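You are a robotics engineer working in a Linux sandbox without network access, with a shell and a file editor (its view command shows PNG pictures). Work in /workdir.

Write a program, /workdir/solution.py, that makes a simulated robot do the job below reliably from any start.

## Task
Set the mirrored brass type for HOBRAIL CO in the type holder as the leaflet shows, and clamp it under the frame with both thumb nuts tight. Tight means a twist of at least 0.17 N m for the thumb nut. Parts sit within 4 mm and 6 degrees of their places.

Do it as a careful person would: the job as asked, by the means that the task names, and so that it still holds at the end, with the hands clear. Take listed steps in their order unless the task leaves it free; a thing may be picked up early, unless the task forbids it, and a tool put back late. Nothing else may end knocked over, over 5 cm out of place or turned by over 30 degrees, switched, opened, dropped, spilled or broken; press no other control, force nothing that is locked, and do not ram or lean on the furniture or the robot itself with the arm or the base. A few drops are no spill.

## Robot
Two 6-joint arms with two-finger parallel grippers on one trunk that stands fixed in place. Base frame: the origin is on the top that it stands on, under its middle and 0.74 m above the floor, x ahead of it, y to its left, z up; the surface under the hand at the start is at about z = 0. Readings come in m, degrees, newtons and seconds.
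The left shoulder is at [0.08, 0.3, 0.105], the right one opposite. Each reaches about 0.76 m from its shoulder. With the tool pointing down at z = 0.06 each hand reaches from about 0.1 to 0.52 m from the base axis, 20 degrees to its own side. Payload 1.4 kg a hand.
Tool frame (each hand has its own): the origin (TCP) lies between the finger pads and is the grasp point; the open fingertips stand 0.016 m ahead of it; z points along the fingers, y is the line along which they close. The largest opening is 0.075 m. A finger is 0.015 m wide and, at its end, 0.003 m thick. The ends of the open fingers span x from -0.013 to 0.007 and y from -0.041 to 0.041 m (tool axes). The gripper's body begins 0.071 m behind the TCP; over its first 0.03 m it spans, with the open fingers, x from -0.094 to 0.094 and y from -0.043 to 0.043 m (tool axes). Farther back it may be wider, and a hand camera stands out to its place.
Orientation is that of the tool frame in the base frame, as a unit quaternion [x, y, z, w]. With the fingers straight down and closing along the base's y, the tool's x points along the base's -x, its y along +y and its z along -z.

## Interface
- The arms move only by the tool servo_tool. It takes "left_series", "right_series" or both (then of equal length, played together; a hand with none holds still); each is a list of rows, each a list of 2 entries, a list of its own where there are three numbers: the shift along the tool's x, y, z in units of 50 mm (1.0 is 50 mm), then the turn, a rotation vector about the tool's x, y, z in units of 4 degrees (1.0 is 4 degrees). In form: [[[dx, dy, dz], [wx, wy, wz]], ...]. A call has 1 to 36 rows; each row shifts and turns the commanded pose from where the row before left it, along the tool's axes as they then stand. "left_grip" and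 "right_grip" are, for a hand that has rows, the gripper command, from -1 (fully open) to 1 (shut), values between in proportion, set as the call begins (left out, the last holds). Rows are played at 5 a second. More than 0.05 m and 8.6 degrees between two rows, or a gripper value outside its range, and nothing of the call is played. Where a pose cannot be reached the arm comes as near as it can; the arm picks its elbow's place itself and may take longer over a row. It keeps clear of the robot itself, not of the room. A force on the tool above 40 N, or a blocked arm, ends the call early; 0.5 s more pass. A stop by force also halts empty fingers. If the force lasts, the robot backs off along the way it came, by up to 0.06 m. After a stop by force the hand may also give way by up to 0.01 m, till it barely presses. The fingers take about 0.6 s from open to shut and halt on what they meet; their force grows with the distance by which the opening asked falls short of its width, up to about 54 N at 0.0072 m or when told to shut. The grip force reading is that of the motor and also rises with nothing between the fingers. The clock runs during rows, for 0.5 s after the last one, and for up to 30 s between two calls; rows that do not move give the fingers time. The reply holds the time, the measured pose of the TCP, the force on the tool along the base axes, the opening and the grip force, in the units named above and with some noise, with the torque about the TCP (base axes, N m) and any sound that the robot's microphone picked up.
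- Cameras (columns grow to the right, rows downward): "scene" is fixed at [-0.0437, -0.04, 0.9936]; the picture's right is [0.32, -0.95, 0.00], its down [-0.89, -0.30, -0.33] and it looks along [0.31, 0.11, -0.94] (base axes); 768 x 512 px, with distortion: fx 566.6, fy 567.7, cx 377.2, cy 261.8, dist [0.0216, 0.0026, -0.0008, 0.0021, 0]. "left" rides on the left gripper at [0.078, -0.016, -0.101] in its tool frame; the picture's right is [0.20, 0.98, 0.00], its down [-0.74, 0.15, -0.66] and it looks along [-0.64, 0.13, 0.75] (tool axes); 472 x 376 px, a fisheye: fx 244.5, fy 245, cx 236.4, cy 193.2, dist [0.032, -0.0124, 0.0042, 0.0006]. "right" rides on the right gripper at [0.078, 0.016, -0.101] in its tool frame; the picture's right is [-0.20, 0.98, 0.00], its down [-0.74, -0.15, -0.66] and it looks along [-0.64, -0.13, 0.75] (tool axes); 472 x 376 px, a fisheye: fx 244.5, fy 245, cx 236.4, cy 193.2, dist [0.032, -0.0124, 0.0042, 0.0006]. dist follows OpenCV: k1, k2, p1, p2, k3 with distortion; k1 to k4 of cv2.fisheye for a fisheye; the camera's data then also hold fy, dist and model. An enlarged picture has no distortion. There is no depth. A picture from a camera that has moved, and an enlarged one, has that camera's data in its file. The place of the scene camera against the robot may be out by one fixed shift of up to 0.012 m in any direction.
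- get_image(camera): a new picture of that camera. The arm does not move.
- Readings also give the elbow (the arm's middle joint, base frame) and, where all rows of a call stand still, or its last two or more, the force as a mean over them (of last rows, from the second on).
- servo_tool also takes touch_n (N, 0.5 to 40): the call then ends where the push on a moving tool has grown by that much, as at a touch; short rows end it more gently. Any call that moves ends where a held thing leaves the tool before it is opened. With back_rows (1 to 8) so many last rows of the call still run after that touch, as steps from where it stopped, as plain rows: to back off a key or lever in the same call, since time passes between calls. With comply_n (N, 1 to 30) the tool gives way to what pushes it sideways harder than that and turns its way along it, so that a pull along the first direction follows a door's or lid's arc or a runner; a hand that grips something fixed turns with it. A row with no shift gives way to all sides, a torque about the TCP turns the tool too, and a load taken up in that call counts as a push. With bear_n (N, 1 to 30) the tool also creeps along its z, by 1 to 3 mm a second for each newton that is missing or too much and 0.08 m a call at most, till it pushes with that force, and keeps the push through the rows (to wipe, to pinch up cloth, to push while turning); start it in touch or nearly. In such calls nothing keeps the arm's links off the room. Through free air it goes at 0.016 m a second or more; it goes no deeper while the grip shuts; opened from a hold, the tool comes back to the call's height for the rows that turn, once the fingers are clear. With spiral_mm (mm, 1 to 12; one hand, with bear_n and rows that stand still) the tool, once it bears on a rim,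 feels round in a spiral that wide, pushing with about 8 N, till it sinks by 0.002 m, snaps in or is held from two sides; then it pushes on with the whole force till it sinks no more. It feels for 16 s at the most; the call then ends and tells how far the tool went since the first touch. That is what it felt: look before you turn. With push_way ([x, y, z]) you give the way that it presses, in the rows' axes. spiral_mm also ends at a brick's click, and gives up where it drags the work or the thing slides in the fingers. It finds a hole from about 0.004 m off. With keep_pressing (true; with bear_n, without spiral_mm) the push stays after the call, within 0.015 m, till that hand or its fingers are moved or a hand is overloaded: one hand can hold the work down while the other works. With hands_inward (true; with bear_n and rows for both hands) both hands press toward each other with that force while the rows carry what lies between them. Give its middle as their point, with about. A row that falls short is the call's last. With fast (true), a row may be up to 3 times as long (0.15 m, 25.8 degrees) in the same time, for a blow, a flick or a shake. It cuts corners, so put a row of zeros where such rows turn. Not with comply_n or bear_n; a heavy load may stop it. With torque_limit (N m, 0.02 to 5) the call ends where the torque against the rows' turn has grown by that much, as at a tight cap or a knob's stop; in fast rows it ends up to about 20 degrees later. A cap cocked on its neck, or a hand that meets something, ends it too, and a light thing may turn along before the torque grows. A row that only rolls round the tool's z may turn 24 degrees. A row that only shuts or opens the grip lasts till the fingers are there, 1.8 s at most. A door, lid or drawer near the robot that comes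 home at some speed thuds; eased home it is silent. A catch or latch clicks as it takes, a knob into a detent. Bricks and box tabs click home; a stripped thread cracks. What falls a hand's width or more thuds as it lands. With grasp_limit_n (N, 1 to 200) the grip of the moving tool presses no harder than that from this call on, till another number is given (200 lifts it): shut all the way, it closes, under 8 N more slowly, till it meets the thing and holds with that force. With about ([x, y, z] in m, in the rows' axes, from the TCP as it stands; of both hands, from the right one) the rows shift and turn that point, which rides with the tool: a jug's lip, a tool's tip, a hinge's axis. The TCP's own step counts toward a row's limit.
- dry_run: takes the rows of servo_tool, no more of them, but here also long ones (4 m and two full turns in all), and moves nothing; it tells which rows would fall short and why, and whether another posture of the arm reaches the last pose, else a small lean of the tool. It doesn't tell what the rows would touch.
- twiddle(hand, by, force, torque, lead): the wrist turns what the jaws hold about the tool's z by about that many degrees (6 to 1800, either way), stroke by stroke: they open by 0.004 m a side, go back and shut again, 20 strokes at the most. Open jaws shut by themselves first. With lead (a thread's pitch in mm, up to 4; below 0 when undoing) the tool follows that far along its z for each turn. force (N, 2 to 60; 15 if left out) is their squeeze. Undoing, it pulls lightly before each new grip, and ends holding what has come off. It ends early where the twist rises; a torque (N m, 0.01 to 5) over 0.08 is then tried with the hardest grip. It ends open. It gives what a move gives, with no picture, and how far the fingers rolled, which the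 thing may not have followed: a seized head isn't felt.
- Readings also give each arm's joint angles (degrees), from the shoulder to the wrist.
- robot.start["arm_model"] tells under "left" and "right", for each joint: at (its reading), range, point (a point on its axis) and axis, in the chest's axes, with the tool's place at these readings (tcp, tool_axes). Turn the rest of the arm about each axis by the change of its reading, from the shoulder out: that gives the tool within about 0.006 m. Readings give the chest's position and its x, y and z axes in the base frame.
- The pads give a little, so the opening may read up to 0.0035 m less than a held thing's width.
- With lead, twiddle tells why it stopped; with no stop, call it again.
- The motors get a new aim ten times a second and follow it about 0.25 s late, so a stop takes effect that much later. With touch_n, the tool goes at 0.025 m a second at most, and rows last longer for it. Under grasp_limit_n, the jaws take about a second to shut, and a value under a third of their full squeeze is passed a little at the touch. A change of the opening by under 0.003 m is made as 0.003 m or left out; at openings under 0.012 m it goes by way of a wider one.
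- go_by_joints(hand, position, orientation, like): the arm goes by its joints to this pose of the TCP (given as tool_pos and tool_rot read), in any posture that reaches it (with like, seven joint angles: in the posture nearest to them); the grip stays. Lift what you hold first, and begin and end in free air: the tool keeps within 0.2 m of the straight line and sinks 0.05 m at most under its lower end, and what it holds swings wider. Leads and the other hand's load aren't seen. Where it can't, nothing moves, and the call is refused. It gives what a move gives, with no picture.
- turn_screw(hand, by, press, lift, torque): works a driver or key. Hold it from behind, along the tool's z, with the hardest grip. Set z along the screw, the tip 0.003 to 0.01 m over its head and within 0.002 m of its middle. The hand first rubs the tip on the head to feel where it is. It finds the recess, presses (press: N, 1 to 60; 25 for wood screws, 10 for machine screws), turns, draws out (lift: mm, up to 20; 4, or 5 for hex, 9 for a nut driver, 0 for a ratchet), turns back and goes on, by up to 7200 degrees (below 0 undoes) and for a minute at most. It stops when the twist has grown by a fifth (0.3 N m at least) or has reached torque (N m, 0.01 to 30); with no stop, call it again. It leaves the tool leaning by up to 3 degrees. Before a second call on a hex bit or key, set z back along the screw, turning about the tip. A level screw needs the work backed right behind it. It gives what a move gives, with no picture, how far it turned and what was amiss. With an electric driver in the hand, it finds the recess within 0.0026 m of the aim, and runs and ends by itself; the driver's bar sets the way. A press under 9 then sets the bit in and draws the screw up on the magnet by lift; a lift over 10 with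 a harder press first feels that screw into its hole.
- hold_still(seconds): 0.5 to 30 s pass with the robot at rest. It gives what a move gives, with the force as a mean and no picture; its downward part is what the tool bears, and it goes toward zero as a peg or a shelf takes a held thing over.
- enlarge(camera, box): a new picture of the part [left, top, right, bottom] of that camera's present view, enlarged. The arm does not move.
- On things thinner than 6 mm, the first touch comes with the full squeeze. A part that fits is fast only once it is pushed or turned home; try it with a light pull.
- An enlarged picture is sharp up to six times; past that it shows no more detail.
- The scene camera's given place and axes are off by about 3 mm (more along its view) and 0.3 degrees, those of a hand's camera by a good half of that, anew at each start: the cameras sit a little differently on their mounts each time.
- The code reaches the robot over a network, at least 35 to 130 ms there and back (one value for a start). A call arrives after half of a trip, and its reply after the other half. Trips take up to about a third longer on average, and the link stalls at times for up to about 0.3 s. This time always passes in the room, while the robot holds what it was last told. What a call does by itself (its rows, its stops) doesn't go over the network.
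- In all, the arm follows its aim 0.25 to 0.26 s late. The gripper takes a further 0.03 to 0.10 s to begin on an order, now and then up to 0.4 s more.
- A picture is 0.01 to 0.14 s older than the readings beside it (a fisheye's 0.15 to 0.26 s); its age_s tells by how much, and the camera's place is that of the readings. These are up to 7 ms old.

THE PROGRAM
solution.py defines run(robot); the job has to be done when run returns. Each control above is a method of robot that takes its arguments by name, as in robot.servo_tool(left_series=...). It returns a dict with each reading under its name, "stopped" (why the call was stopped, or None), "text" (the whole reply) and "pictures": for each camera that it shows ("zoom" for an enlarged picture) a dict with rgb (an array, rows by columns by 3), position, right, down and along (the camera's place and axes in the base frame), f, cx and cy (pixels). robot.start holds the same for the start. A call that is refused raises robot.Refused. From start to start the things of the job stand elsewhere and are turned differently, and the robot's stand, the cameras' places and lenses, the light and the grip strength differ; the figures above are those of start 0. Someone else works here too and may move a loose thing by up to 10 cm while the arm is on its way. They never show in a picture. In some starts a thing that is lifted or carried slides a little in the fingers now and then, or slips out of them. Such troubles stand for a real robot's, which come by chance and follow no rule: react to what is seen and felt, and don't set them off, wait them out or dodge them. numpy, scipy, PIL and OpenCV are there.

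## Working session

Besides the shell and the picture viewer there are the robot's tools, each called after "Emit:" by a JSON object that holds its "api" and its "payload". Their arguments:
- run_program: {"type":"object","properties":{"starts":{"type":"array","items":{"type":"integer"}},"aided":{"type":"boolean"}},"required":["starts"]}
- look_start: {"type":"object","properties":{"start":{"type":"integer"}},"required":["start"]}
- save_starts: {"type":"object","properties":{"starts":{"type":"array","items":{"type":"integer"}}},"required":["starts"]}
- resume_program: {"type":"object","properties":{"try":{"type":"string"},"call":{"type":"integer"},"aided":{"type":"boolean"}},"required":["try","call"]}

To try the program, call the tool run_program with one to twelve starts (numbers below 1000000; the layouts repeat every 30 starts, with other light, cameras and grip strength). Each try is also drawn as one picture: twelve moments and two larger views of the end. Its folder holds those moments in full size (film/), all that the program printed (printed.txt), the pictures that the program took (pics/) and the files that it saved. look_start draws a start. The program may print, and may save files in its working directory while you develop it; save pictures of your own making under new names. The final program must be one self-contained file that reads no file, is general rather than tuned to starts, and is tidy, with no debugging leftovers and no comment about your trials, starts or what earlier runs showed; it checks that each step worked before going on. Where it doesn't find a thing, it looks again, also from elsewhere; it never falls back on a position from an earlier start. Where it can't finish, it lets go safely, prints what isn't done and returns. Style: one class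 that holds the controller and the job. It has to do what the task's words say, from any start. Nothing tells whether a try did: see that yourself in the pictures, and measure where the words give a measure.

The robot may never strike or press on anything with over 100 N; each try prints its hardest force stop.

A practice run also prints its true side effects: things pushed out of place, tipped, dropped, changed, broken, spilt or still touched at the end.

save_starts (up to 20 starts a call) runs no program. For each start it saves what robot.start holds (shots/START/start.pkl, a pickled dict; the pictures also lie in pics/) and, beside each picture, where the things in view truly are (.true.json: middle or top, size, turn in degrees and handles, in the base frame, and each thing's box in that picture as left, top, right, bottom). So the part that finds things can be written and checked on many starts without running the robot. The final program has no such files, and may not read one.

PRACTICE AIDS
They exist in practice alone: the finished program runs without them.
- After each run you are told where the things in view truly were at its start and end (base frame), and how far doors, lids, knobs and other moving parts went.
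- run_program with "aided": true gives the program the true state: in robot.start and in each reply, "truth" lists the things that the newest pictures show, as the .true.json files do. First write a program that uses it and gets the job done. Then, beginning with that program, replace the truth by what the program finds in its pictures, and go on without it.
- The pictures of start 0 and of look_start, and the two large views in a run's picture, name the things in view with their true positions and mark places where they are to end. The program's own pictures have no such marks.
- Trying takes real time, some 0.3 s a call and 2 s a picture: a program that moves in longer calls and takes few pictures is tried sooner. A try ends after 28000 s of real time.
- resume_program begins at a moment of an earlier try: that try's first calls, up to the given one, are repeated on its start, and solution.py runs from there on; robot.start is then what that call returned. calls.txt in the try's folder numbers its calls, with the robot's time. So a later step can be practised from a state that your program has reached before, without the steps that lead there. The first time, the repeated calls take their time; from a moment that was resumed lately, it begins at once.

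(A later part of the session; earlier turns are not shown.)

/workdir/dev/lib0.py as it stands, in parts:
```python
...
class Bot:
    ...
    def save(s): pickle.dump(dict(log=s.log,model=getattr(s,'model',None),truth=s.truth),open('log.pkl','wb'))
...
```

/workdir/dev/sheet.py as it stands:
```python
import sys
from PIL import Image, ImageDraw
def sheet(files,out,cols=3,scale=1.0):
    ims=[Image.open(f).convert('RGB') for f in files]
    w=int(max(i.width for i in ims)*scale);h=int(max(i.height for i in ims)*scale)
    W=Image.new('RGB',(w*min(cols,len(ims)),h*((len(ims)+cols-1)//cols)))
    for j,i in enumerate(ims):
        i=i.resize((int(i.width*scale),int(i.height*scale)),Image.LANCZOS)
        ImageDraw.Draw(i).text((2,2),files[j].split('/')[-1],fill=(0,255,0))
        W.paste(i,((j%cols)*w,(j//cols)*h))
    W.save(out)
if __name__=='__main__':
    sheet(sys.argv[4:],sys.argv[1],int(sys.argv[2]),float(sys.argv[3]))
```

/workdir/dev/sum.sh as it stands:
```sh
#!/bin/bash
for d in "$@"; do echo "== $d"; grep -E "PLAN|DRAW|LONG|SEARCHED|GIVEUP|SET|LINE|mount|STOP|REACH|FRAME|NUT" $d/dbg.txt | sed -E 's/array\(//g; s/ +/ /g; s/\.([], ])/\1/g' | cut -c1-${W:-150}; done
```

Emit:
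{"api": "run_program", "payload": {"starts": [0,2,3,14], "aided": true}}

```text
start 0: the program ran to its end; ended at 1713 s after 1081 calls; force stops 0; side effects: none; picture: runs/026_start0/film.png
truly, at the start (base frame, m): type holder middle [0.192, 0.244, 0.03], turned 107.0 degrees; letter h block middle [0.193, -0.185, 0.024], turned -17.0 degrees; letter o block middle [0.322, 0.369, 0.024], turned -70.0 degrees; letter b block middle [0.385, -0.223, 0.024], turned -55.0 degrees; letter r block middle [0.383, 0.391, 0.024], turned 51.0 degrees; letter a block middle [0.29, 0.28, 0.024], turned -90.0 degrees; letter i block middle [0.302, 0.118, 0.024], turned -47.0 degrees; letter l block middle [0.425, -0.069, 0.024], turned -108.0 degrees; spacer block middle [0.29, 0.335, 0.024], turned -90.0 degrees; letter c block middle [0.282, -0.284, 0.024], turned 66.0 degrees; letter o block middle [0.431, 0.247, 0.024], turned 80.0 degrees; clamp frame middle [0.38, 0.09, 0.024], turned -90.0 degrees; thumb nut middle [0.431, 0.177, 0.02], turned -98.0 degrees; thumb nut middle [0.333, -0.109, 0.02], turned -6.0 degrees; type board middle [0.345, 0.09, 0.01], turned -90.0 degrees; blue t-shirt middle [0.282, -0.519, 0.032], its own corners (two of the hem, then the upper outer ends) [[0.361, -0.515, 0.001], [0.289, -0.523, 0.001], [0.233, -0.421, 0.001], [0.337, -0.596, 0.001]], the middle of its top edge [0.198, -0.497, 0.005], 20% lying open
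truly, at the end (base frame, m): type holder middle [0.22, 0.245, 0.03], turned 89.0 degrees; letter h block middle [0.219, 0.168, 0.036], turned 89.0 degrees; letter o block middle [0.221, 0.32, 0.036], turned -91.0 degrees; letter b block middle [0.219, 0.205, 0.036], turned -91.0 degrees; letter r block middle [0.219, 0.221, 0.036], turned -91.0 degrees; letter a block middle [0.219, 0.24, 0.036], turned -91.0 degrees; letter i block middle [0.22, 0.257, 0.036], turned -91.0 degrees; letter l block middle [0.22, 0.27, 0.036], turned -91.0 degrees; spacer block middle [0.221, 0.284, 0.036], turned 89.0 degrees; letter c block middle [0.221, 0.3, 0.036], turned -91.0 degrees; letter o block middle [0.219, 0.187, 0.036], turned 89.0 degrees; clamp frame middle [0.22, 0.245, 0.038], turned -91.0 degrees; thumb nut middle [0.431, 0.177, 0.02], turned -98.0 degrees; thumb nut middle [0.35, -0.103, 0.024], turned -76.0 degrees; blue t-shirt middle [0.282, -0.519, 0.031], its own corners (two of the hem, then the upper outer ends) [[0.361, -0.515, 0.001], [0.289, -0.523, 0.001], [0.233, -0.421, 0.001], [0.337, -0.596, 0.001]], the middle of its top edge [0.198, -0.497, 0.005], 20% lying open
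['right nut', 'left nut']

start 2: the program ran to its end; ended at 903 s after 534 calls; force stops 10, the hardest at 40 N; side effects: none; picture: runs/026_start2/film.png
truly, at the start (base frame, m): type holder middle [0.219, -0.022, 0.03], turned -91.0 degrees; letter o block middle [0.223, 0.373, 0.024], turned -101.0 degrees; letter b block middle [0.292, -0.372, 0.024], turned -72.0 degrees; letter r block middle [0.407, 0.26, 0.024], turned -122.0 degrees; letter a block middle [0.207, 0.189, 0.024], turned -110.0 degrees; letter i block middle [0.375, -0.186, 0.024], turned 176.0 degrees; letter l block middle [0.378, -0.122, 0.024], turned 131.0 degrees; spacer block middle [0.237, 0.223, 0.024], turned -91.0 degrees; letter c block middle [0.204, -0.41, 0.024], turned -137.0 degrees; letter o block middle [0.427, 0.039, 0.024], turned -126.0 degrees; clamp frame middle [0.324, -0.023, 0.024], turned -91.0 degrees; thumb nut middle [0.249, 0.177, 0.02], turned -162.0 degrees; thumb nut middle [0.397, -0.053, 0.02], turned -41.0 degrees; type board middle [0.289, -0.022, 0.01], turned -91.0 degrees; type leaflet middle [0.565, -0.01, 0.133], turned -90.0 degrees; blue t-shirt middle [0.232, -0.619, 0.032], its own corners (two of the hem, then the upper outer ends) [[0.311, -0.615, 0.001], [0.239, -0.623, 0.001], [0.183, -0.521, 0.001], [0.287, -0.696, 0.001]], the middle of its top edge [0.148, -0.597, 0.005], 20% lying open
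truly, at the end (base frame, m): type holder middle [0.219, -0.021, 0.03], turned -91.0 degrees; letter h block middle [0.306, -0.264, 0.024], turned -150.0 degrees; letter o block middle [0.224, 0.374, 0.024], turned -101.0 degrees; letter b block middle [0.292, -0.372, 0.024], turned -72.0 degrees; letter r block middle [0.407, 0.261, 0.024], turned -122.0 degrees; letter a block middle [0.207, 0.189, 0.024], turned -110.0 degrees; letter i block middle [0.375, -0.186, 0.024], turned 176.0 degrees; letter l block middle [0.378, -0.122, 0.024], turned 131.0 degrees; spacer block middle [0.237, 0.224, 0.024], turned -91.0 degrees; letter c block middle [0.218, -0.434, 0.023], turned -147.0 degrees; letter o block middle [0.427, 0.04, 0.024], turned -126.0 degrees; clamp frame middle [0.324, -0.022, 0.024], turned -91.0 degrees; thumb nut middle [0.249, 0.178, 0.02], turned -162.0 degrees; thumb nut middle [0.397, -0.053, 0.02], turned -41.0 degrees; blue t-shirt middle [0.232, -0.619, 0.032], its own corners (two of the hem, then the upper outer ends) [[0.311, -0.615, 0.001], [0.239, -0.623, 0.001], [0.183, -0.521, 0.001], [0.287, -0.696, 0.001]], the middle of its top edge [0.148, -0.597, 0.005], 20% lying open
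['block H', 'block O', 'block B', 'block R', 'block A', 'block I', 'block L', 'block spacer', 'block C', 'block O', 'frame', 'right nut', 'left nut']

start 3: the program ran to its end; ended at 1316 s after 776 calls; force stops 0; side effects: none; picture: runs/026_start3/film.png
truly, at the start (base frame, m): type holder middle [0.222, -0.054, 0.03], turned -90.0 degrees; letter h block middle [0.197, -0.368, 0.024], turned 26.0 degrees; letter o block middle [0.244, 0.287, 0.024], turned 82.0 degrees; letter b block middle [0.351, -0.369, 0.024], turned 148.0 degrees; letter r block middle [0.297, 0.275, 0.024], turned -118.0 degrees; letter a block middle [0.13, 0.177, 0.024], turned -23.0 degrees; letter i block middle [0.384, -0.144, 0.024], turned 136.0 degrees; letter l block middle [0.336, -0.228, 0.024], turned 43.0 degrees; spacer block middle [0.237, 0.158, 0.024], turned 165.0 degrees; letter c block middle [0.261, -0.316, 0.024], turned 150.0 degrees; letter o block middle [0.427, 0.105, 0.024], turned 45.0 degrees; clamp frame middle [0.327, -0.053, 0.024], turned -90.0 degrees; thumb nut middle [0.427, -0.15, 0.02], turned -31.0 degrees; thumb nut middle [0.424, -0.069, 0.02], turned 101.0 degrees; type leaflet middle [0.565, -0.06, 0.133], turned -90.0 degrees; type board middle [0.292, -0.053, 0.01], turned -90.0 degrees
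truly, at the end (base frame, m): type holder middle [0.223, -0.055, 0.03], turned -89.0 degrees; letter h block middle [0.224, -0.133, 0.036], turned 91.0 degrees; letter o block middle [0.222, 0.02, 0.036], turned -89.0 degrees; letter b block middle [0.223, -0.096, 0.036], turned -89.0 degrees; letter r block middle [0.223, -0.079, 0.036], turned -89.0 degrees; letter a block middle [0.223, -0.06, 0.036], turned -89.0 degrees; letter i block middle [0.223, -0.043, 0.036], turned -89.0 degrees; letter l block middle [0.223, -0.03, 0.036], turned -89.0 degrees; spacer block middle [0.222, -0.016, 0.036], turned 91.0 degrees; letter c block middle [0.222, 0.0, 0.036], turned -89.0 degrees; letter o block middle [0.223, -0.114, 0.036], turned -89.0 degrees; clamp frame middle [0.223, -0.055, 0.038], turned -90.0 degrees; thumb nut middle [0.224, -0.17, 0.049], turned 88.0 degrees; thumb nut middle [0.221, 0.06, 0.049], turned -122.0 degrees; blue t-shirt middle [0.232, -0.669, 0.032], its own corners (two of the hem, then the upper outer ends) [[0.311, -0.665, 0.001], [0.239, -0.673, 0.001], [0.183, -0.571, 0.001], [0.287, -0.746, 0.001]], the middle of its top edge [0.148, -0.647, 0.005], 20% lying open
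[]

start 14: the program ran to its end; ended at 1359 s after 716 calls; force stops 0; side effects: none; picture: runs/026_start14/film.png
truly, at the start (base frame, m): type holder middle [0.211, 0.028, 0.03], turned 62.0 degrees; letter h block middle [0.281, -0.237, 0.024], turned 118.0 degrees; letter o block middle [0.255, 0.401, 0.024], turned -177.0 degrees; letter b block middle [0.354, -0.248, 0.024], turned -65.0 degrees; letter r block middle [0.384, 0.454, 0.024], turned -32.0 degrees; letter a block middle [0.248, 0.337, 0.024], turned 140.0 degrees; letter i block middle [0.386, -0.092, 0.024], turned -128.0 degrees; letter l block middle [0.471, 0.094, 0.024], turned 18.0 degrees; spacer block middle [0.144, 0.273, 0.007], turned 112.0 degrees; letter c block middle [0.201, -0.166, 0.024], turned 58.0 degrees; letter o block middle [0.43, 0.217, 0.024], turned 64.0 degrees; clamp frame middle [0.375, 0.093, 0.024], turned -91.0 degrees; thumb nut middle [0.365, 0.265, 0.02], turned 142.0 degrees; thumb nut middle [0.473, 0.048, 0.02], turned 31.0 degrees; type board middle [0.34, 0.094, 0.01], turned -91.0 degrees; blue t-shirt middle [0.282, -0.519, 0.032], its own corners (two of the hem, then the upper outer ends) [[0.361, -0.515, 0.001], [0.289, -0.523, 0.001], [0.233, -0.421, 0.001], [0.337, -0.596, 0.001]], the middle of its top edge [0.198, -0.497, 0.005], 20% lying open
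truly, at the end (base frame, m): type holder middle [0.211, 0.028, 0.03], turned 62.0 degrees; letter h block middle [0.175, -0.041, 0.036], turned -118.0 degrees; letter o block middle [0.255, 0.401, 0.024], turned -177.0 degrees; letter b block middle [0.193, -0.008, 0.036], turned -118.0 degrees; letter r block middle [0.2, 0.007, 0.036], turned -118.0 degrees; letter a block middle [0.209, 0.024, 0.036], turned -118.0 degrees; letter i block middle [0.217, 0.039, 0.036], turned -115.0 degrees; letter l block middle [0.224, 0.052, 0.036], turned -118.0 degrees; spacer block middle [0.144, 0.273, 0.007], turned 112.0 degrees; letter c block middle [0.201, -0.166, 0.024], turned 58.0 degrees; letter o block middle [0.184, -0.023, 0.036], turned -118.0 degrees; clamp frame middle [0.384, 0.038, 0.023], turned -92.0 degrees; thumb nut middle [0.42, 0.283, 0.02], turned 142.0 degrees; thumb nut middle [0.473, 0.048, 0.02], turned 31.0 degrees; blue t-shirt middle [0.282, -0.519, 0.032], its own corners (two of the hem, then the upper outer ends) [[0.361, -0.515, 0.001], [0.289, -0.523, 0.001], [0.233, -0.421, 0.001], [0.337, -0.596, 0.001]], the middle of its top edge [0.198, -0.497, 0.005], 20% lying open; type board middle [0.34, 0.094, 0.01], turned -91.0 degrees
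['block spacer', 'block C', 'block O', 'frame', 'right nut', 'left nut']
```

```bash
cd /workdir; W=170 dev/sum.sh runs/026_start0 | tail -32; W=170 dev/sum.sh runs/026_start2 | head -60; grep END runs/026*/dbg.txt
```

```text
[699 t=939] STOP servo_tool stopped in row 12 (right hand): the held thing left the tool; the commanded pose is now the measured one
[702 t=942] PLAN C [ 306 -177 12] ('right', 1, [ 0, 0, -1]), ([223, 5, 12]), [0, 0, 1]))) 9.8s
[720 t=973] PLAN C [224 4 12] ('left', 1, [ 0, 0, -1]), None) 0.3s
[763 t=1033] SET C left True
[765 t=1034] LINE B 0.3,0.0(-0.1) R 0.3,0.3(-0.3) A 0.4,0.7(0.4) I 0.4,0.4(-0.6) L 0.4,-0.1(0.3) _ 0.5,0.1(-0.3) C 0.5,0.1(0.5)
[765 t=1034] PLAN O [324 364 12] ('left', 1, [ 0, 0, -1]), None) 0.6s
[798 t=1071] SET O left True
[800 t=1072] LINE A 0.4,0.8(0.4) I 0.4,0.5(0.4) L 0.4,-0.1(0.3) _ 0.5,0.2(0.7) C 0.5,0.1(0.5) O 0.6,0.1(0.6)
[800 t=1072] PLAN frame [384 81 20] ('left', 1, [ 0, 0, -1]), None) 0.3s
[839 t=1114] FRAME True
[839 t=1114] PLAN nut [ 339 -118 12] ('right', 1, [-0, 0, -1]), ([223, 5, 12]), [0, 0, 1]))) 16.1s
[855 t=1154] STOP servo_tool stopped in row 6 (right hand): the held thing left the tool; the commanded pose is now the measured one
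[855 t=1154] GIVEUP right nut w 0.4
[874 t=1185] SEARCHED True 14s [('nut', (345, -114, 0)), ('nut', (435, 170, 1))]
[874 t=1185] PLAN nut [ 345 -114 24] None 24.2s
[890 t=1233] SEARCHED True 19s [('nut', (364, -109, 0)), ('nut', (435, 170, 1))]
[890 t=1233] PLAN nut [ 364 -109 24] None 23.2s
[906 t=1278] SEARCHED True 16s [('nut', (364, -109, 0)), ('nut', (435, 170, 1))]
[906 t=1278] PLAN nut [ 364 -109 24] None 20.5s
[922 t=1323] SEARCHED True 16s [('nut', (364, -109, 0)), ('nut', (435, 170, 1))]
[922 t=1323] PLAN nut [ 364 -109 24] None 22.6s
[940 t=1371] SEARCHED True 26s [('nut', (364, -109, 0)), ('nut', (435, 170, 1))]
[940 t=1371] PLAN nut [ 364 -109 24] None 24.7s
[993 t=1481] SEARCHED True 43s [('nut', (367, -110, 0)), ('nut', (435, 170, 1))]
[993 t=1481] PLAN nut [ 367 -110 24] None 23.1s
[1009 t=1528] SEARCHED True 16s [('nut', (364, -109, 0)), ('nut', (435, 170, 1))]
[1009 t=1528] PLAN nut [ 364 -109 24] None 22.9s
[1062 t=1634] SEARCHED True 41s [('nut', (365, -110, 0)), ('nut', (435, 170, 1))]
[1062 t=1634] PLAN nut [ 365 -110 24] None 21.2s
[1079 t=1682] SEARCHED True 17s [('nut', (364, -109, 0)), ('nut', (435, 170, 1))]
[1079 t=1682] PLAN nut [ 364 -109 24] None 21.6s
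[1079 t=1682] NUT False []
== runs/026_start2
[7 t=16] LONG holder True [226 -25 12]
[9 t=16] LONG frame True [332 -27 20]
[11 t=22] mount left True [2.06 0.03 3.16]
[31 t=68] mount right True [ 1.94 -0.01 2.58]
[120 t=264] REACH ed as far as the arm can: row 5 (row 5: the arm would meet the robot's body; short by 0.008 m and 0.0 degrees)
[121 t=265] REACH ed as far as the arm can: row 2 (row 2: the arm would meet the robot's body; short by 0.005 m and 1.0 degrees)
[166 t=341] SEARCHED True 127s [('H', (138, -316, 1)), ('O', (433, 37, 1)), ('B', (301, -375, 1)), ('R', (413, 260, 1)), ('A', (215, 187, 1)), ('I', (386, -188, 1)), ('L'
[166 t=341] DRAW [0 0 0 0 0 0]
[166 t=341] PLAN H [ 138 -316 12] ('right', 0, [ 0 , 0.71, -0.71]), ([ 317, -267, 12]), [0, 0, 1]))) 12.1s
[188 t=376] STOP servo_tool stopped in row 1 (right hand): the force on the tool passed its limit at 40 N (the readings are from after the stop); the commanded pose is no
[189 t=377] GIVEUP right H w 27.3
[205 t=400] REACH as far as the arm can: row 16 (row 16: the arm would meet the robot's body; short by 0.003 m and 1.0 degrees)
[207 t=402] SEARCHED True 16s [('H', (134, -314, 1)), ('O', (433, 37, 1)), ('B', (301, -375, 1)), ('R', (413, 260, 1)), ('A', (215, 187, 1)), ('I', (386, -188, 1)), ('L',
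[207 t=402] PLAN H [ 134 -314 12] ('right', 0, [ 0 , 0.71, -0.71]), ([ 317, -267, 12]), [0, 0, 1]))) 12.0s
[223 t=430] STOP servo_tool stopped in row 1 (right hand): the force on the tool passed its limit at 40 N (the readings are from after the stop); the commanded pose is no
[224 t=431] GIVEUP right H w 30.0
[240 t=451] SEARCHED True 16s [('H', (134, -314, 1)), ('O', (433, 37, 1)), ('B', (301, -375, 1)), ('R', (413, 260, 1)), ('A', (215, 187, 1)), ('I', (386, -188, 1)), ('L',
[240 t=451] PLAN H [ 134 -314 12] ('right', 0, [ 0 , 0.71, -0.71]), ([ 317, -267, 12]), [0, 0, 1]))) 11.8s
[242 t=467] REACH ed as far as the arm can: row 4 (row 4: the arm would meet the robot's body; short by 0.007 m and 6.0 degrees)
[259 t=480] STOP servo_tool stopped in row 1 (right hand): the force on the tool passed its limit at 40 N (the readings are from after the stop); the commanded pose is no
[260 t=481] GIVEUP right H w 29.7
[276 t=501] SEARCHED True 14s [('H', (133, -314, 1)), ('O', (433, 37, 1)), ('B', (301, -375, 1)), ('R', (413, 260, 1)), ('A', (215, 187, 1)), ('I', (386, -188, 1)), ('L',
[276 t=501] PLAN H [ 133 -314 12] ('right', 0, [ 0 , 0.71, -0.71]), ([ 317, -267, 12]), [0, 0, 1]))) 11.2s
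[278 t=518] REACH ed as far as the arm can: row 4 (row 4: the arm would meet the robot's body; short by 0.005 m and 6.0 degrees)
[295 t=530] STOP servo_tool stopped in row 1 (right hand): the force on the tool passed its limit at 40 N (the readings are from after the stop); the commanded pose is no
[296 t=532] GIVEUP right H w 28.8
[312 t=551] SEARCHED True 14s [('H', (133, -314, 1)), ('O', (433, 37, 1)), ('B', (301, -375, 1)), ('R', (413, 260, 1)), ('A', (215, 187, 1)), ('I', (386, -188, 1)), ('L',
[312 t=551] PLAN H [ 133 -314 12] ('right', 0, [ 0 , 0.71, -0.71]), ([ 317, -267, 12]), [0, 0, 1]))) 11.2s
[314 t=568] REACH ed as far as the arm can: row 4 (row 4: the arm would meet the robot's body; short by 0.008 m and 6.0 degrees)
[315 t=570] REACH ed as far as the arm can: row 6 (row 6: the arm would meet the robot's body; short by 0.005 m and 5.0 degrees)
[316 t=572] REACH ed as far as the arm can: row 9 (row 9: the arm would meet the robot's body; short by 0.003 m and 3.0 degrees)
[330 t=582] STOP servo_tool stopped in row 1 (right hand): the force on the tool passed its limit at 40 N (the readings are from after the stop); the commanded pose is no
[334 t=588] REACH ed as far as the arm can: row 9 (row 9: the arm would meet the robot's body; short by 0.002 m and 4.0 degrees)
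[335 t=589] REACH ed as far as the arm can: row 1 (row 1: the arm would meet the robot's body; short by 0.004 m and 4.0 degrees)
[336 t=590] REACH ed as far as the arm can: row 1 (row 1: the arm would meet the robot's body; short by 0.006 m and 5.0 degrees)
[357 t=623] SEARCHED True 16s [('H', (134, -312, 1)), ('O', (433, 37, 1)), ('B', (301, -375, 1)), ('R', (413, 260, 1)), ('A', (215, 187, 1)), ('I', (386, -188, 1)), ('L',
[357 t=623] PLAN H [ 134 -312 12] ('right', 0, [ 0 , 0.71, -0.71]), ([ 317, -267, 12]), [0, 0, 1]))) 12.6s
[359 t=640] REACH ed as far as the arm can: row 4 (row 4: the arm would meet the robot's body; short by 0.004 m and 3.0 degrees)
[376 t=654] STOP servo_tool stopped in row 1 (right hand): the force on the tool passed its limit at 40 N (the readings are from after the stop); the commanded pose is no
[377 t=655] GIVEUP right H w 30.0
[393 t=675] SEARCHED True 14s [('H', (134, -312, 1)), ('O', (433, 37, 1)), ('B', (301, -375, 1)), ('R', (413, 260, 1)), ('A', (215, 187, 1)), ('I', (386, -188, 1)), ('L',
[393 t=675] PLAN H [ 134 -312 12] ('right', 0, [ 0 , 0.71, -0.71]), ([ 317, -267, 12]), [0, 0, 1]))) 12.7s
[395 t=693] REACH ed as far as the arm can: row 3 (row 3: the arm would meet the robot's body; short by 0.006 m and 5.0 degrees)
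[396 t=695] REACH ed as far as the arm can: row 8 (row 8: the arm would meet the robot's body; short by 0.005 m and 5.0 degrees)
[413 t=709] STOP servo_tool stopped in row 1 (right hand): the force on the tool passed its limit at 40 N (the readings are from after the stop); the commanded pose is no
[414 t=710] GIVEUP right H w 30.0
[430 t=731] SEARCHED True 16s [('H', (133, -312, 1)), ('O', (433, 37, 1)), ('B', (301, -375, 1)), ('R', (413, 260, 1)), ('A', (215, 187, 1)), ('I', (386, -188, 1)), ('L',
[430 t=731] PLAN H [ 133 -312 12] ('right', 0, [ 0 , 0.71, -0.71]), ([ 317, -267, 12]), [0, 0, 1]))) 13.3s
[432 t=750] REACH ed as far as the arm can: row 4 (row 4: the arm would meet the robot's body; short by 0.005 m and 4.0 degrees)
[449 t=763] STOP servo_tool stopped in row 1 (right hand): the force on the tool passed its limit at 40 N (the readings are from after the stop); the commanded pose is no
[450 t=764] GIVEUP right H w 29.4
[466 t=785] SEARCHED True 15s [('H', (133, -312, 1)), ('O', (433, 37, 1)), ('B', (301, -375, 1)), ('R', (413, 260, 1)), ('A', (215, 187, 1)), ('I', (386, -188, 1)), ('L',
[466 t=785] PLAN H [ 133 -312 12] ('right', 0, [ 0 , 0.71, -0.71]), ([ 317, -267, 12]), [0, 0, 1]))) 12.9s
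[468 t=803] REACH ed as far as the arm can: row 4 (row 4: the arm would meet the robot's body; short by 0.004 m and 3.0 degrees)
[485 t=817] STOP servo_tool stopped in row 1 (right hand): the force on the tool passed its limit at 40 N (the readings are from after the stop); the commanded pose is no
[486 t=818] GIVEUP right H w 23.1
[502 t=838] SEARCHED True 14s [('H', (133, -312, 1)), ('O', (433, 37, 1)), ('B', (301, -375, 1)), ('R', (413, 260, 1)), ('A', (215, 187, 1)), ('I', (386, -188, 1)), ('L',
[502 t=838] PLAN H [ 133 -312 12] ('right', 0, [ 0 , 0.71, -0.71]), ([ 317, -267, 12]), [0, 0, 1]))) 14.7s
[504 t=856] REACH ed as far as the arm can: row 4 (row 4: the arm would meet the robot's body; short by 0.004 m and 3.0 degrees)
runs/026_start0/dbg.txt:[1081 t=1713] END ['right nut', 'left nut'] 1167s
runs/026_start14/dbg.txt:[716 t=1359] END ['block spacer', 'block C', 'block O', 'frame', 'right nut', 'left nut'] 1530s
runs/026_start2/dbg.txt:[534 t=903] END ['block H', 'block O', 'block B', 'block R', 'block A', 'block I', 'block L', 'block spacer', 'block C', 'block O', 'frame', 'right nut', 'left nut'] 604s
runs/026_start3/dbg.txt:[776 t=1316] END [] 848s
```

```bash
cd /workdir; grep -n "^\[1[6-9][0-9] " runs/026_start2/dbg.txt | cut -c1-190 | sed -n 3,24p; sed -n '186,190p' runs/026_start2/calls.txt | cut -c1-300; tail -22 runs/026_start2/dbg.txt | cut -c1-170
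```

```text
82:[166 t=341]   spot 89 left [('_', [243, 223], 1, 0.74)]
83:[166 t=341] SEARCHED True 127s [('H', (138, -316, 1)), ('O', (433, 37, 1)), ('B', (301, -375, 1)), ('R', (413, 260, 1)), ('A', (215, 187, 1)), ('I', (386, -188, 1)), ('L', (388, -124, 1))
84:[166 t=341] DRAW [0. 0. 0. 0. 0. 0.]
85:[166 t=341] PLAN H [ 138. -316.   12.] ('right', 0, array([ 0.  ,  0.71, -0.71]), (array([ 317., -267.,   12.]), array([0., 0., 1.]))) 12.1s
86:[170 t=363] 23 locate right H sc 0.95 sh 1.00 st 3.4 [-0.9  1.5  4.4  1.   2.6 -0.1] err [ 5.95 -2.54] yaw -0.3 tz 0.024 tilt 0
87:[172 t=364] 24 locate right H sc 0.88 sh 1.00 st 2.4 [ 0.1 -1.8 -0.2 -1.2  0.3  0.8] err [ 8.47 -7.14] yaw 0.3 tz 0.024 tilt 0
88:[174 t=366] 25 locate right H sc 0.92 sh 1.00 st 1.6 [-0.   0.4  0.1 -0.8  0.2 -0. ] err [ 7.56 -5.72] yaw 0.1 tz 0.024 tilt 0
89:[176 t=367] 26 locate right H sc 0.91 sh 1.00 st 1.3 [ 0.6  0.4  0.5 -0.6  0.2  0. ] err [ 7.88 -5.38] yaw 0.1 tz 0.024 tilt 0
90:[179 t=370] 27 locate right H sc 0.92 sh 1.00 st 1.0 [ 0.1 -0.4  0.2 -0.4  0.2  0. ] err [ 7.8  -5.77] yaw 0.0 tz 0.024 tilt 0
91:[181 t=371] 28 locate right H sc 0.91 sh 1.00 st 0.8 [-0.2 -0.1 -0.  -0.3  0.2  0.1] err [ 7.53 -5.7 ] yaw 0.1 tz 0.024 tilt 0
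92:[183 t=373] 29 locate right H sc 0.92 sh 1.00 st 0.8 [-0.8  0.4 -0.  -0.3  0.2 -0.1] err [ 6.77 -5.2 ] yaw -0.0 tz 0.024 tilt 0
93:[185 t=374] 30 locate right H sc 0.92 sh 1.00 st 1.0 [-0.8  0.6 -0.7 -0.2  0.3 -0. ] err [ 6.09 -4.64] yaw -0.1 tz 0.024 tilt 0
94:[187 t=375] 31 locate right H sc 0.92 sh 1.00 st 1.6 [ 0.  -0.2 -2.1 -0.2  0.3 -0. ] err [ 6.29 -4.86] yaw -0.1 tz 0.024 tilt 0
95:[188 t=376] STOP servo_tool stopped in row 1 (right hand): the force on the tool passed its limit at 40 N (the readings are from after the stop); the commanded pose is now the measured on
96:[189 t=377] GIVEUP right H w 27.3
97:[191 t=380] SEARCH ['H']
186 375.2 s servo_tool
187 375.4 s enlarge
188 376.4 s servo_tool
189 377.4 s servo_tool
190 378.7 s servo_tool
[502 t=838]   spot 199 right [('H', [133, -312], 1, 0.92)]
[502 t=838] SEARCHED True 14s [('H', (133, -312, 1)), ('O', (433, 37, 1)), ('B', (301, -375, 1)), ('R', (413, 260, 1)), ('A', (215, 187, 1)), ('I', (386, -188, 1)), ('L',
[502 t=838] PLAN H [ 133. -312.   12.] ('right', 0, array([ 0.  ,  0.71, -0.71]), (array([ 317., -267.,   12.]), array([0., 0., 1.]))) 14.7s
[504 t=856] REACH ed as far as the arm can: row 4 (row 4: the arm would meet the robot's body; short by 0.004 m and 3.0 degrees)
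[505 t=858] REACH ed as far as the arm can: row 6 (row 6: the arm would meet the robot's body; short by 0.004 m and 3.0 degrees)
[507 t=861] 98 locate right H sc 0.96 sh 1.00 st 1.8 [ 3.8 -2.8  1.2 -0.5 -0.2 -0.3] err [ 6.02 -4.4 ] yaw -0.1 tz 0.024 tilt 0
[509 t=862] 99 locate right H sc 0.88 sh 1.00 st 0.9 [ 1.5 -1.2  0.5  0.1  0.   0.2] err [ 7.4  -5.39] yaw 0.0 tz 0.024 tilt 0
[511 t=864] 100 locate right H sc 0.93 sh 1.00 st 0.5 [-0.2 -0.4  0.4 -0.2 -0.   0.1] err [ 7.23 -5.76] yaw 0.1 tz 0.024 tilt 0
[513 t=865] 101 locate right H sc 0.90 sh 1.00 st 0.3 [-0.  -0.   0.1 -0.1 -0.1  0.2] err [ 7.2  -5.74] yaw 0.3 tz 0.024 tilt 0
[515 t=866] 102 locate right H sc 0.92 sh 1.00 st 0.3 [-0.4  0.  -0.1 -0.1  0.  -0.1] err [ 6.81 -5.7 ] yaw 0.2 tz 0.024 tilt 0
[517 t=868] 103 locate right H sc 0.93 sh 1.00 st 0.7 [-0.8  0.7 -0.7 -0.   0.1 -0. ] err [ 5.98 -4.93] yaw 0.2 tz 0.024 tilt 0
[519 t=869] 104 locate right H sc 0.92 sh 1.00 st 1.2 [-0.2  0.2 -1.6  0.   0.2  0. ] err [ 5.87 -4.7 ] yaw 0.2 tz 0.024 tilt 0
[520 t=871] STOP servo_tool stopped in row 1 (right hand): the force on the tool passed its limit at 40 N (the readings are from after the stop); the commanded pose is no
[521 t=872] STOP servo_tool stopped in row 2 (right hand): the held thing left the tool; the commanded pose is now the measured one
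[523 t=874] 105 fit right H sc 0.90 sh 0.70 st 2.1 [ 1.4 -0.1 -2.2 -0.4 -0.1  0.2] err [ 7.9  -5.55] yaw -0.0 tz 0.057 tilt 7
[523 t=874] 106 fit right H sc 0.90 sh 0.70 st 1.6 [ 1.4 -0.1 -2.8 -0.5 -0.2  0.2] err [ 7.89 -5.58] yaw 0.0 tz 0.057 tilt 7
[523 t=874]    load True w 17.1 F 55.7 in tool [-15.23   1.13  31.12] 
[526 t=883] 107 fit right H sc 0.87 sh 0.66 st 3.5 [ 2.6  0.8  1.  -0.2  0.2  0. ] err [10.32 -5.22] yaw 0.3 tz 0.066 tilt 2
[526 t=883] 108 fit right H sc 0.88 sh 0.67 st 3.4 [ 2.6  0.8  1.  -0.2  0.2  0.1] err [10.3  -5.23] yaw 0.3 tz 0.066 tilt 2
[526 t=883]    load True w 17.1 F 56.2 in tool [-14.12  -1.54  30.83] 
[531 t=889]   spot 201 right [('H', [316, -269], 1, 0.9)]
[534 t=903] END ['block H', 'block O', 'block B', 'block R', 'block A', 'block I', 'block L', 'block spacer', 'block C', 'block O', 'frame', 'right nut', 'left nut'] 604s
```

```bash
cd /workdir/runs/026_start2; ls pics | sed -n '1,3p'; ls film | head -20; python3 /workdir/dev/sheet.py /workdir/dev/o.png 3 0.6 v023.jpg v029.jpg v031.jpg; python3 - <<'E'
import pickle,sys
sys.path.insert(0,'/workdir/dev')
for k in range(24,32):
    d=pickle.load(open(f'v{k:03d}.pkl','rb')); s=d['state']
    print(k,s['right_tool_pos'],s['right_force'],s['right_wrist_torque'],s['right_joint angles'],s['right_grip_width'])
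print([t for t in d['truth'] if 'h block' in t['name']])
E
```

```text
000_left.json
000_left.png
000_right.json
00_0s.png
01_24s.png
02_73s.png
03_104s.png
04_159s.png
05_205s.png
06_292s.png
07_377s.png
08_523s.png
09_644s.png
10_858s.png
11_903s.png
24 [0.141, -0.3116, 0.0815] [-0.8, -0.2, 9.6] [-0.75, -0.73, 0.11] [-47.2, 13.6, 0.0, 131.6, 85.7, 75.2, 12.1] 0.0324
25 [0.1464, -0.3218, 0.0462] [0.8, 1.0, 6.2] [-0.78, -0.31, 0.13] [-46.7, 15.1, 0.0, 133.1, 76.2, 76.9, 13.6] 0.0324
26 [0.1468, -0.321, 0.0497] [-0.4, -0.7, 0.3] [0.0, 0.03, 0.01] [-46.5, 13.9, 0.0, 133.1, 76.8, 76.6, 13.6] 0.0324
27 [0.1455, -0.3174, 0.049] [0.9, -1.4, 6.6] [-0.68, -0.24, 0.09] [-46.2, 15.4, 0.0, 133.4, 76.9, 76.1, 13.3] 0.0324
28 [0.1455, -0.3175, 0.0489] [0.8, -2.0, 11.6] [-1.27, -0.43, 0.1] [-46.1, 15.4, 0.0, 133.4, 76.9, 76.2, 13.3] 0.0324
29 [0.1457, -0.3176, 0.0498] [0.3, -5.2, 19.3] [-1.95, -1.25, -0.22] [-46.2, 16.2, 0.0, 133.0, 77.4, 76.1, 13.3] 0.0324
30 [0.1449, -0.3168, 0.0494] [2.5, -6.0, 25.1] [-2.56, -1.22, -0.08] [-46.2, 16.2, 0.0, 133.3, 77.2, 76.1, 13.3] 0.0324
31 [0.145, -0.317, 0.0483] [4.7, -7.0, 31.2] [-3.16, -1.47, 0.22] [-46.3, 16.6, 0.0, 133.3, 77.0, 76.1, 13.2] 0.0324
[{'name': 'letter h block', 'centre': [0.131, -0.312, 0.024], 'size': [0.018, 0.022, 0.025], 'yaw': 27.0, 'tilt': 0, 'foot_top_z': [0.012, 0.037]}]
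```

View /workdir/dev/o.png

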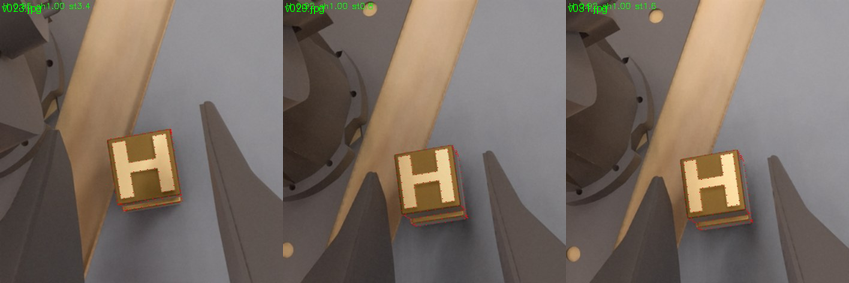

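```bash
cd /workdir; W=200 dev/sum.sh runs/026_start14 | grep -v -E "LINE|SET" | cut -c1-130 | head -34; grep -h "left the tool" runs/*/dbg.txt | wc -l; grep -l "left the tool" runs/*/dbg.txt; grep -B3 -A3 "left the tool" runs/026_start0/dbg.txt | cut -c1-160 | head -40
```

```text
== runs/026_start14
[5 t=7] LONG holder True [206 35 12]
[7 t=7] LONG frame True [371 100 20]
[9 t=14] mount left True [ 2.85 0.65 -1.81]
[32 t=73] mount right True [ 0.28 -1.42 3.65]
[87 t=187] SEARCHED True 54s [('H', (276, -235, 1)), ('O', (424, 224, 1)), ('B', (349, -245, 1)), ('R', (379, 464, 1)), ('A', (243
[87 t=187] DRAW [0 0 0 0 0 0]
[87 t=187] PLAN H [ 276 -235 12] ('right', 1, [ 0, 0, -1]), None) 0.6s
[127 t=234] PLAN O [424 224 12] ('left', 1, [ 0, 0, -1]), None) 0.5s
[141 t=260] STOP servo_tool stopped in row 6 (left hand): the held thing left the tool; the commanded pose is now the measured one
[141 t=260] GIVEUP left O w 0.0
[158 t=289] SEARCHED True 19s [('O', (410, 193, 0)), ('B', (349, -245, 1)), ('R', (379, 464, 1)), ('A', (243, 346, 1)), ('I', (383
[158 t=289] PLAN O [410 193 22] ('left', 1, [1, 0, 0]), ([317, 313, 22]), [-1, 0, 0]))) 69.3s
[180 t=346] PLAN O [317 313 22] ('left', 1, [ 0.71, 0 , -0.71]), ([ 282, -169, 12]), [0, 0, 1]))) 12.0s
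[222 t=414] SEARCHED True 17s [('O', (281, -171, 1)), ('B', (349, -245, 1)), ('R', (379, 464, 1)), ('A', (243, 346, 1)), ('I', (38
[222 t=414] PLAN O [ 281 -171 12] ('right', 1, [ 0, 0, -1]), None) 0.5s
[253 t=451] PLAN B [ 349 -245 12] ('right', 1, [ 0, 0, -1]), None) 0.3s
[290 t=494] PLAN R [379 464 12] ('left', 1, [ 0, 0, -1]), None) 0.3s
[367 t=577] PLAN A [243 346 12] ('left', 1, [ 0.26, 0 , -0.97]), None) 0.3s
[400 t=619] PLAN I [383 -88 12] ('right', 1, [ 0, 0, -1]), None) 0.5s
[454 t=681] GIVEUP right I w 17.6
[461 t=693] PLAN I [ 311 -230 12] ('right', 1, [ 0, 0, -1]), None) 0.6s
[508 t=740] PLAN L [467 101 12] ('left', 1, [ 0.26, 0 , -0.97]), None) 0.3s
[550 t=792] PLAN _ [152 279 6] None 74.0s
[570 t=861] SEARCHED True 28s [('_', (150, 276, 0)), ('C', (197, -161, 1)), ('O', (249, 410, 1)), ('nut', (466, 54, 1)), ('nut', (
[570 t=861] PLAN _ [150 276 6] None 74.1s
[588 t=919] SEARCHED True 25s [('_', (150, 277, 0)), ('C', (197, -161, 1)), ('O', (249, 410, 1)), ('nut', (466, 54, 1)), ('nut', (
[588 t=919] PLAN _ [150 277 6] None 67.3s
[606 t=976] SEARCHED True 23s [('_', (150, 276, 0)), ('C', (197, -161, 1)), ('O', (249, 410, 1)), ('nut', (466, 54, 1)), ('nut', (
[606 t=976] PLAN _ [150 276 6] None 70.9s
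[624 t=1034] SEARCHED True 24s [('_', (150, 276, 0)), ('C', (197, -161, 1)), ('O', (249, 410, 1)), ('nut', (466, 54, 1)), ('nut', 
[624 t=1034] PLAN _ [150 276 6] None 73.6s
[642 t=1092] SEARCHED True 24s [('_', (150, 276, 0)), ('C', (197, -161, 1)), ('O', (249, 410, 1)), ('nut', (466, 54, 1)), ('nut', 
[642 t=1092] PLAN _ [150 276 6] None 69.8s
7
runs/026_start0/dbg.txt
runs/026_start14/dbg.txt
runs/026_start2/dbg.txt
[163 t=267] 57 locate right H sc 0.86 sh 1.00 st 1.6 [ 2.3  1.1  1.2 -0.  -0.8 -0. ] err [ 7.04 -5.96] yaw 0.3 tz 0.024 tilt 0
[165 t=269] 58 locate right H sc 0.84 sh 1.00 st 1.0 [ 0.6  0.4  0.3 -0.1 -0.4 -0. ] err [ 6.63 -6.14] yaw 0.3 tz 0.024 tilt 0
[167 t=271] 59 locate right H sc 0.84 sh 1.00 st 0.5 [ 0.2  0.2  0.3 -0.2 -0.1  0.1] err [ 6.53 -6.08] yaw 0.4 tz 0.024 tilt 0
[170 t=275] STOP servo_tool stopped in row 6 (right hand): the held thing left the tool; the commanded pose is now the measured one
[170 t=275]    load False w 1.1 F 0.1 in tool [13.28  0.   29.93] 
[170 t=275] GIVEUP right H w 1.1
[172 t=278] SEARCH ['H']
--
[370 t=535] 148 locate left R sc 0.97 sh 1.00 st 2.0 [-2.2 -0.1 -2.1  0.5  0.2 -0.5] err [ 1.77 -4.38] yaw 0.7 tz 0.024 tilt 0
[372 t=537] 149 locate left R sc 0.96 sh 1.00 st 2.0 [ 0.8 -0.6 -1.9  0.5  0.3  0. ] err [ 2.86 -5.22] yaw 0.7 tz 0.024 tilt 0
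[374 t=538] 150 locate left R sc 0.96 sh 1.00 st 1.7 [ 0.3 -0.7 -1.8  0.5  0.2 -0.2] err [ 3.07 -5.98] yaw 0.5 tz 0.024 tilt 0
[377 t=543] STOP servo_tool stopped in row 6 (left hand): the held thing left the tool; the commanded pose is now the measured one
[377 t=543]    load False w 0.7 F 0.1 in tool [-2.36  0.   31.18] [ 0.   -0.25  0.  ]
[377 t=543] GIVEUP left R w 0.7
[379 t=546] SEARCH ['R']
--
[538 t=725] 224 locate left I sc 0.87 sh 1.00 st 1.2 [ 0.3  0.3 -0.4 -0.5  0.1 -0.4] err [ 5.12 -9.29] yaw 1.1 tz 0.024 tilt 0
[540 t=726] 225 locate left I sc 0.87 sh 1.00 st 1.4 [ 0.1  0.2  0.1 -0.6  0.1 -0.1] err [ 5.19 -9.  ] yaw 1.0 tz 0.024 tilt 0
[542 t=727] 226 locate left I sc 0.89 sh 1.00 st 1.0 [ 0.8  0.1 -0.6 -0.1 -0.2  1.4] err [ 6.01 -8.75] yaw 2.4 tz 0.024 tilt 0
[545 t=732] STOP servo_tool stopped in row 6 (left hand): the held thing left the tool; the commanded pose is now the measured one
[545 t=732]    load False w 0.0 F 42.3 in tool [-6.05  0.   31.48] [ 0.   -0.06  0.  ]
[545 t=732] GIVEUP left I w 0.0
[547 t=735] SEARCH ['I']
--
[698 t=936] 293 fit right C sc 0.91 sh 0.62 st 0.6 [ 0.4 -0.2 -0.  -0.1  0.1 -0.2] err [ 3.56 -8.69] yaw -0.3 tz 0.064 tilt 0
[698 t=936] 294 fit right C sc 0.91 sh 0.60 st 0.6 [ 0.4 -0.2 -0.  -0.1  0.1 -0.2] err [ 3.55 -8.69] yaw -0.3 tz 0.064 tilt 0
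[698 t=936]    load True w 18.0 F 25.8 in tool [-2.21 -0.4  31.32] [-0.05 -0.14  0.19]
[699 t=939] STOP servo_tool stopped in row 12 (right hand): the held thing left the tool; the commanded pose is now the measured one
[699 t=939]    load False w 1.1 F 0.1 in tool [-2.21 -0.4  31.32] [-0.05 -0.14  0.19]
[702 t=942]   spot 73 right [('C', [306, -177], 1, 0.96)]
[702 t=942] PLAN C [ 306. -177.   12.] ('right', 1, array([ 0.,  0., -1.]), (array([223.,   5.,  12.]), array([0., 0., 1.]))) 9.8s
--
[848 t=1146] 364 locate right nut sc 0.82 sh 1.00 st 2.2 [-0.1  0.1  2.9  0.2  0.3 -0.7] err [ 4.15 -5.83] yaw -56.4 tz 0.02 tilt 0
[850 t=1148] 365 locate right nut sc 0.79 sh 1.00 st 2.0 [ 0.  -0.5  2.4  0.2  0.3  1. ] err [ 4.26 -6.37] yaw -55.3 tz 0.02 tilt 0
[852 t=1149] 366 locate right nut sc 0.82 sh 1.00 st 1.5 [-0.1  0.5  1.7  0.1  0.3  0.8] err [ 4.25 -5.92] yaw -54.6 tz 0.02 tilt 0
[855 t=1154] STOP servo_tool stopped in row 6 (right hand): the held thing left the tool; the commanded pose is now the measured one
[855 t=1154]    load False w 0.4 F 0.0 in tool [ 0.63 -0.   23.75] [-0.    0.12 -0.  ]
[855 t=1154] GIVEUP right nut w 0.4
[857 t=1156] SEARCH ['nut']
```

```bash
cd /workdir/runs/026_start2; python3 - <<'E'
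from PIL import Image
a=Image.open('film/07_377s.png'); print(a.size)
b=Image.open('film/10_858s.png')
o=Image.new('RGB',(a.width*2,a.height)); o.paste(a,(0,0)); o.paste(b,(a.width,0)); o=o.resize((1100,int(o.height*1100/o.width))); o.save('/workdir/dev/o.png')
E
```

```text
(640, 400)
```

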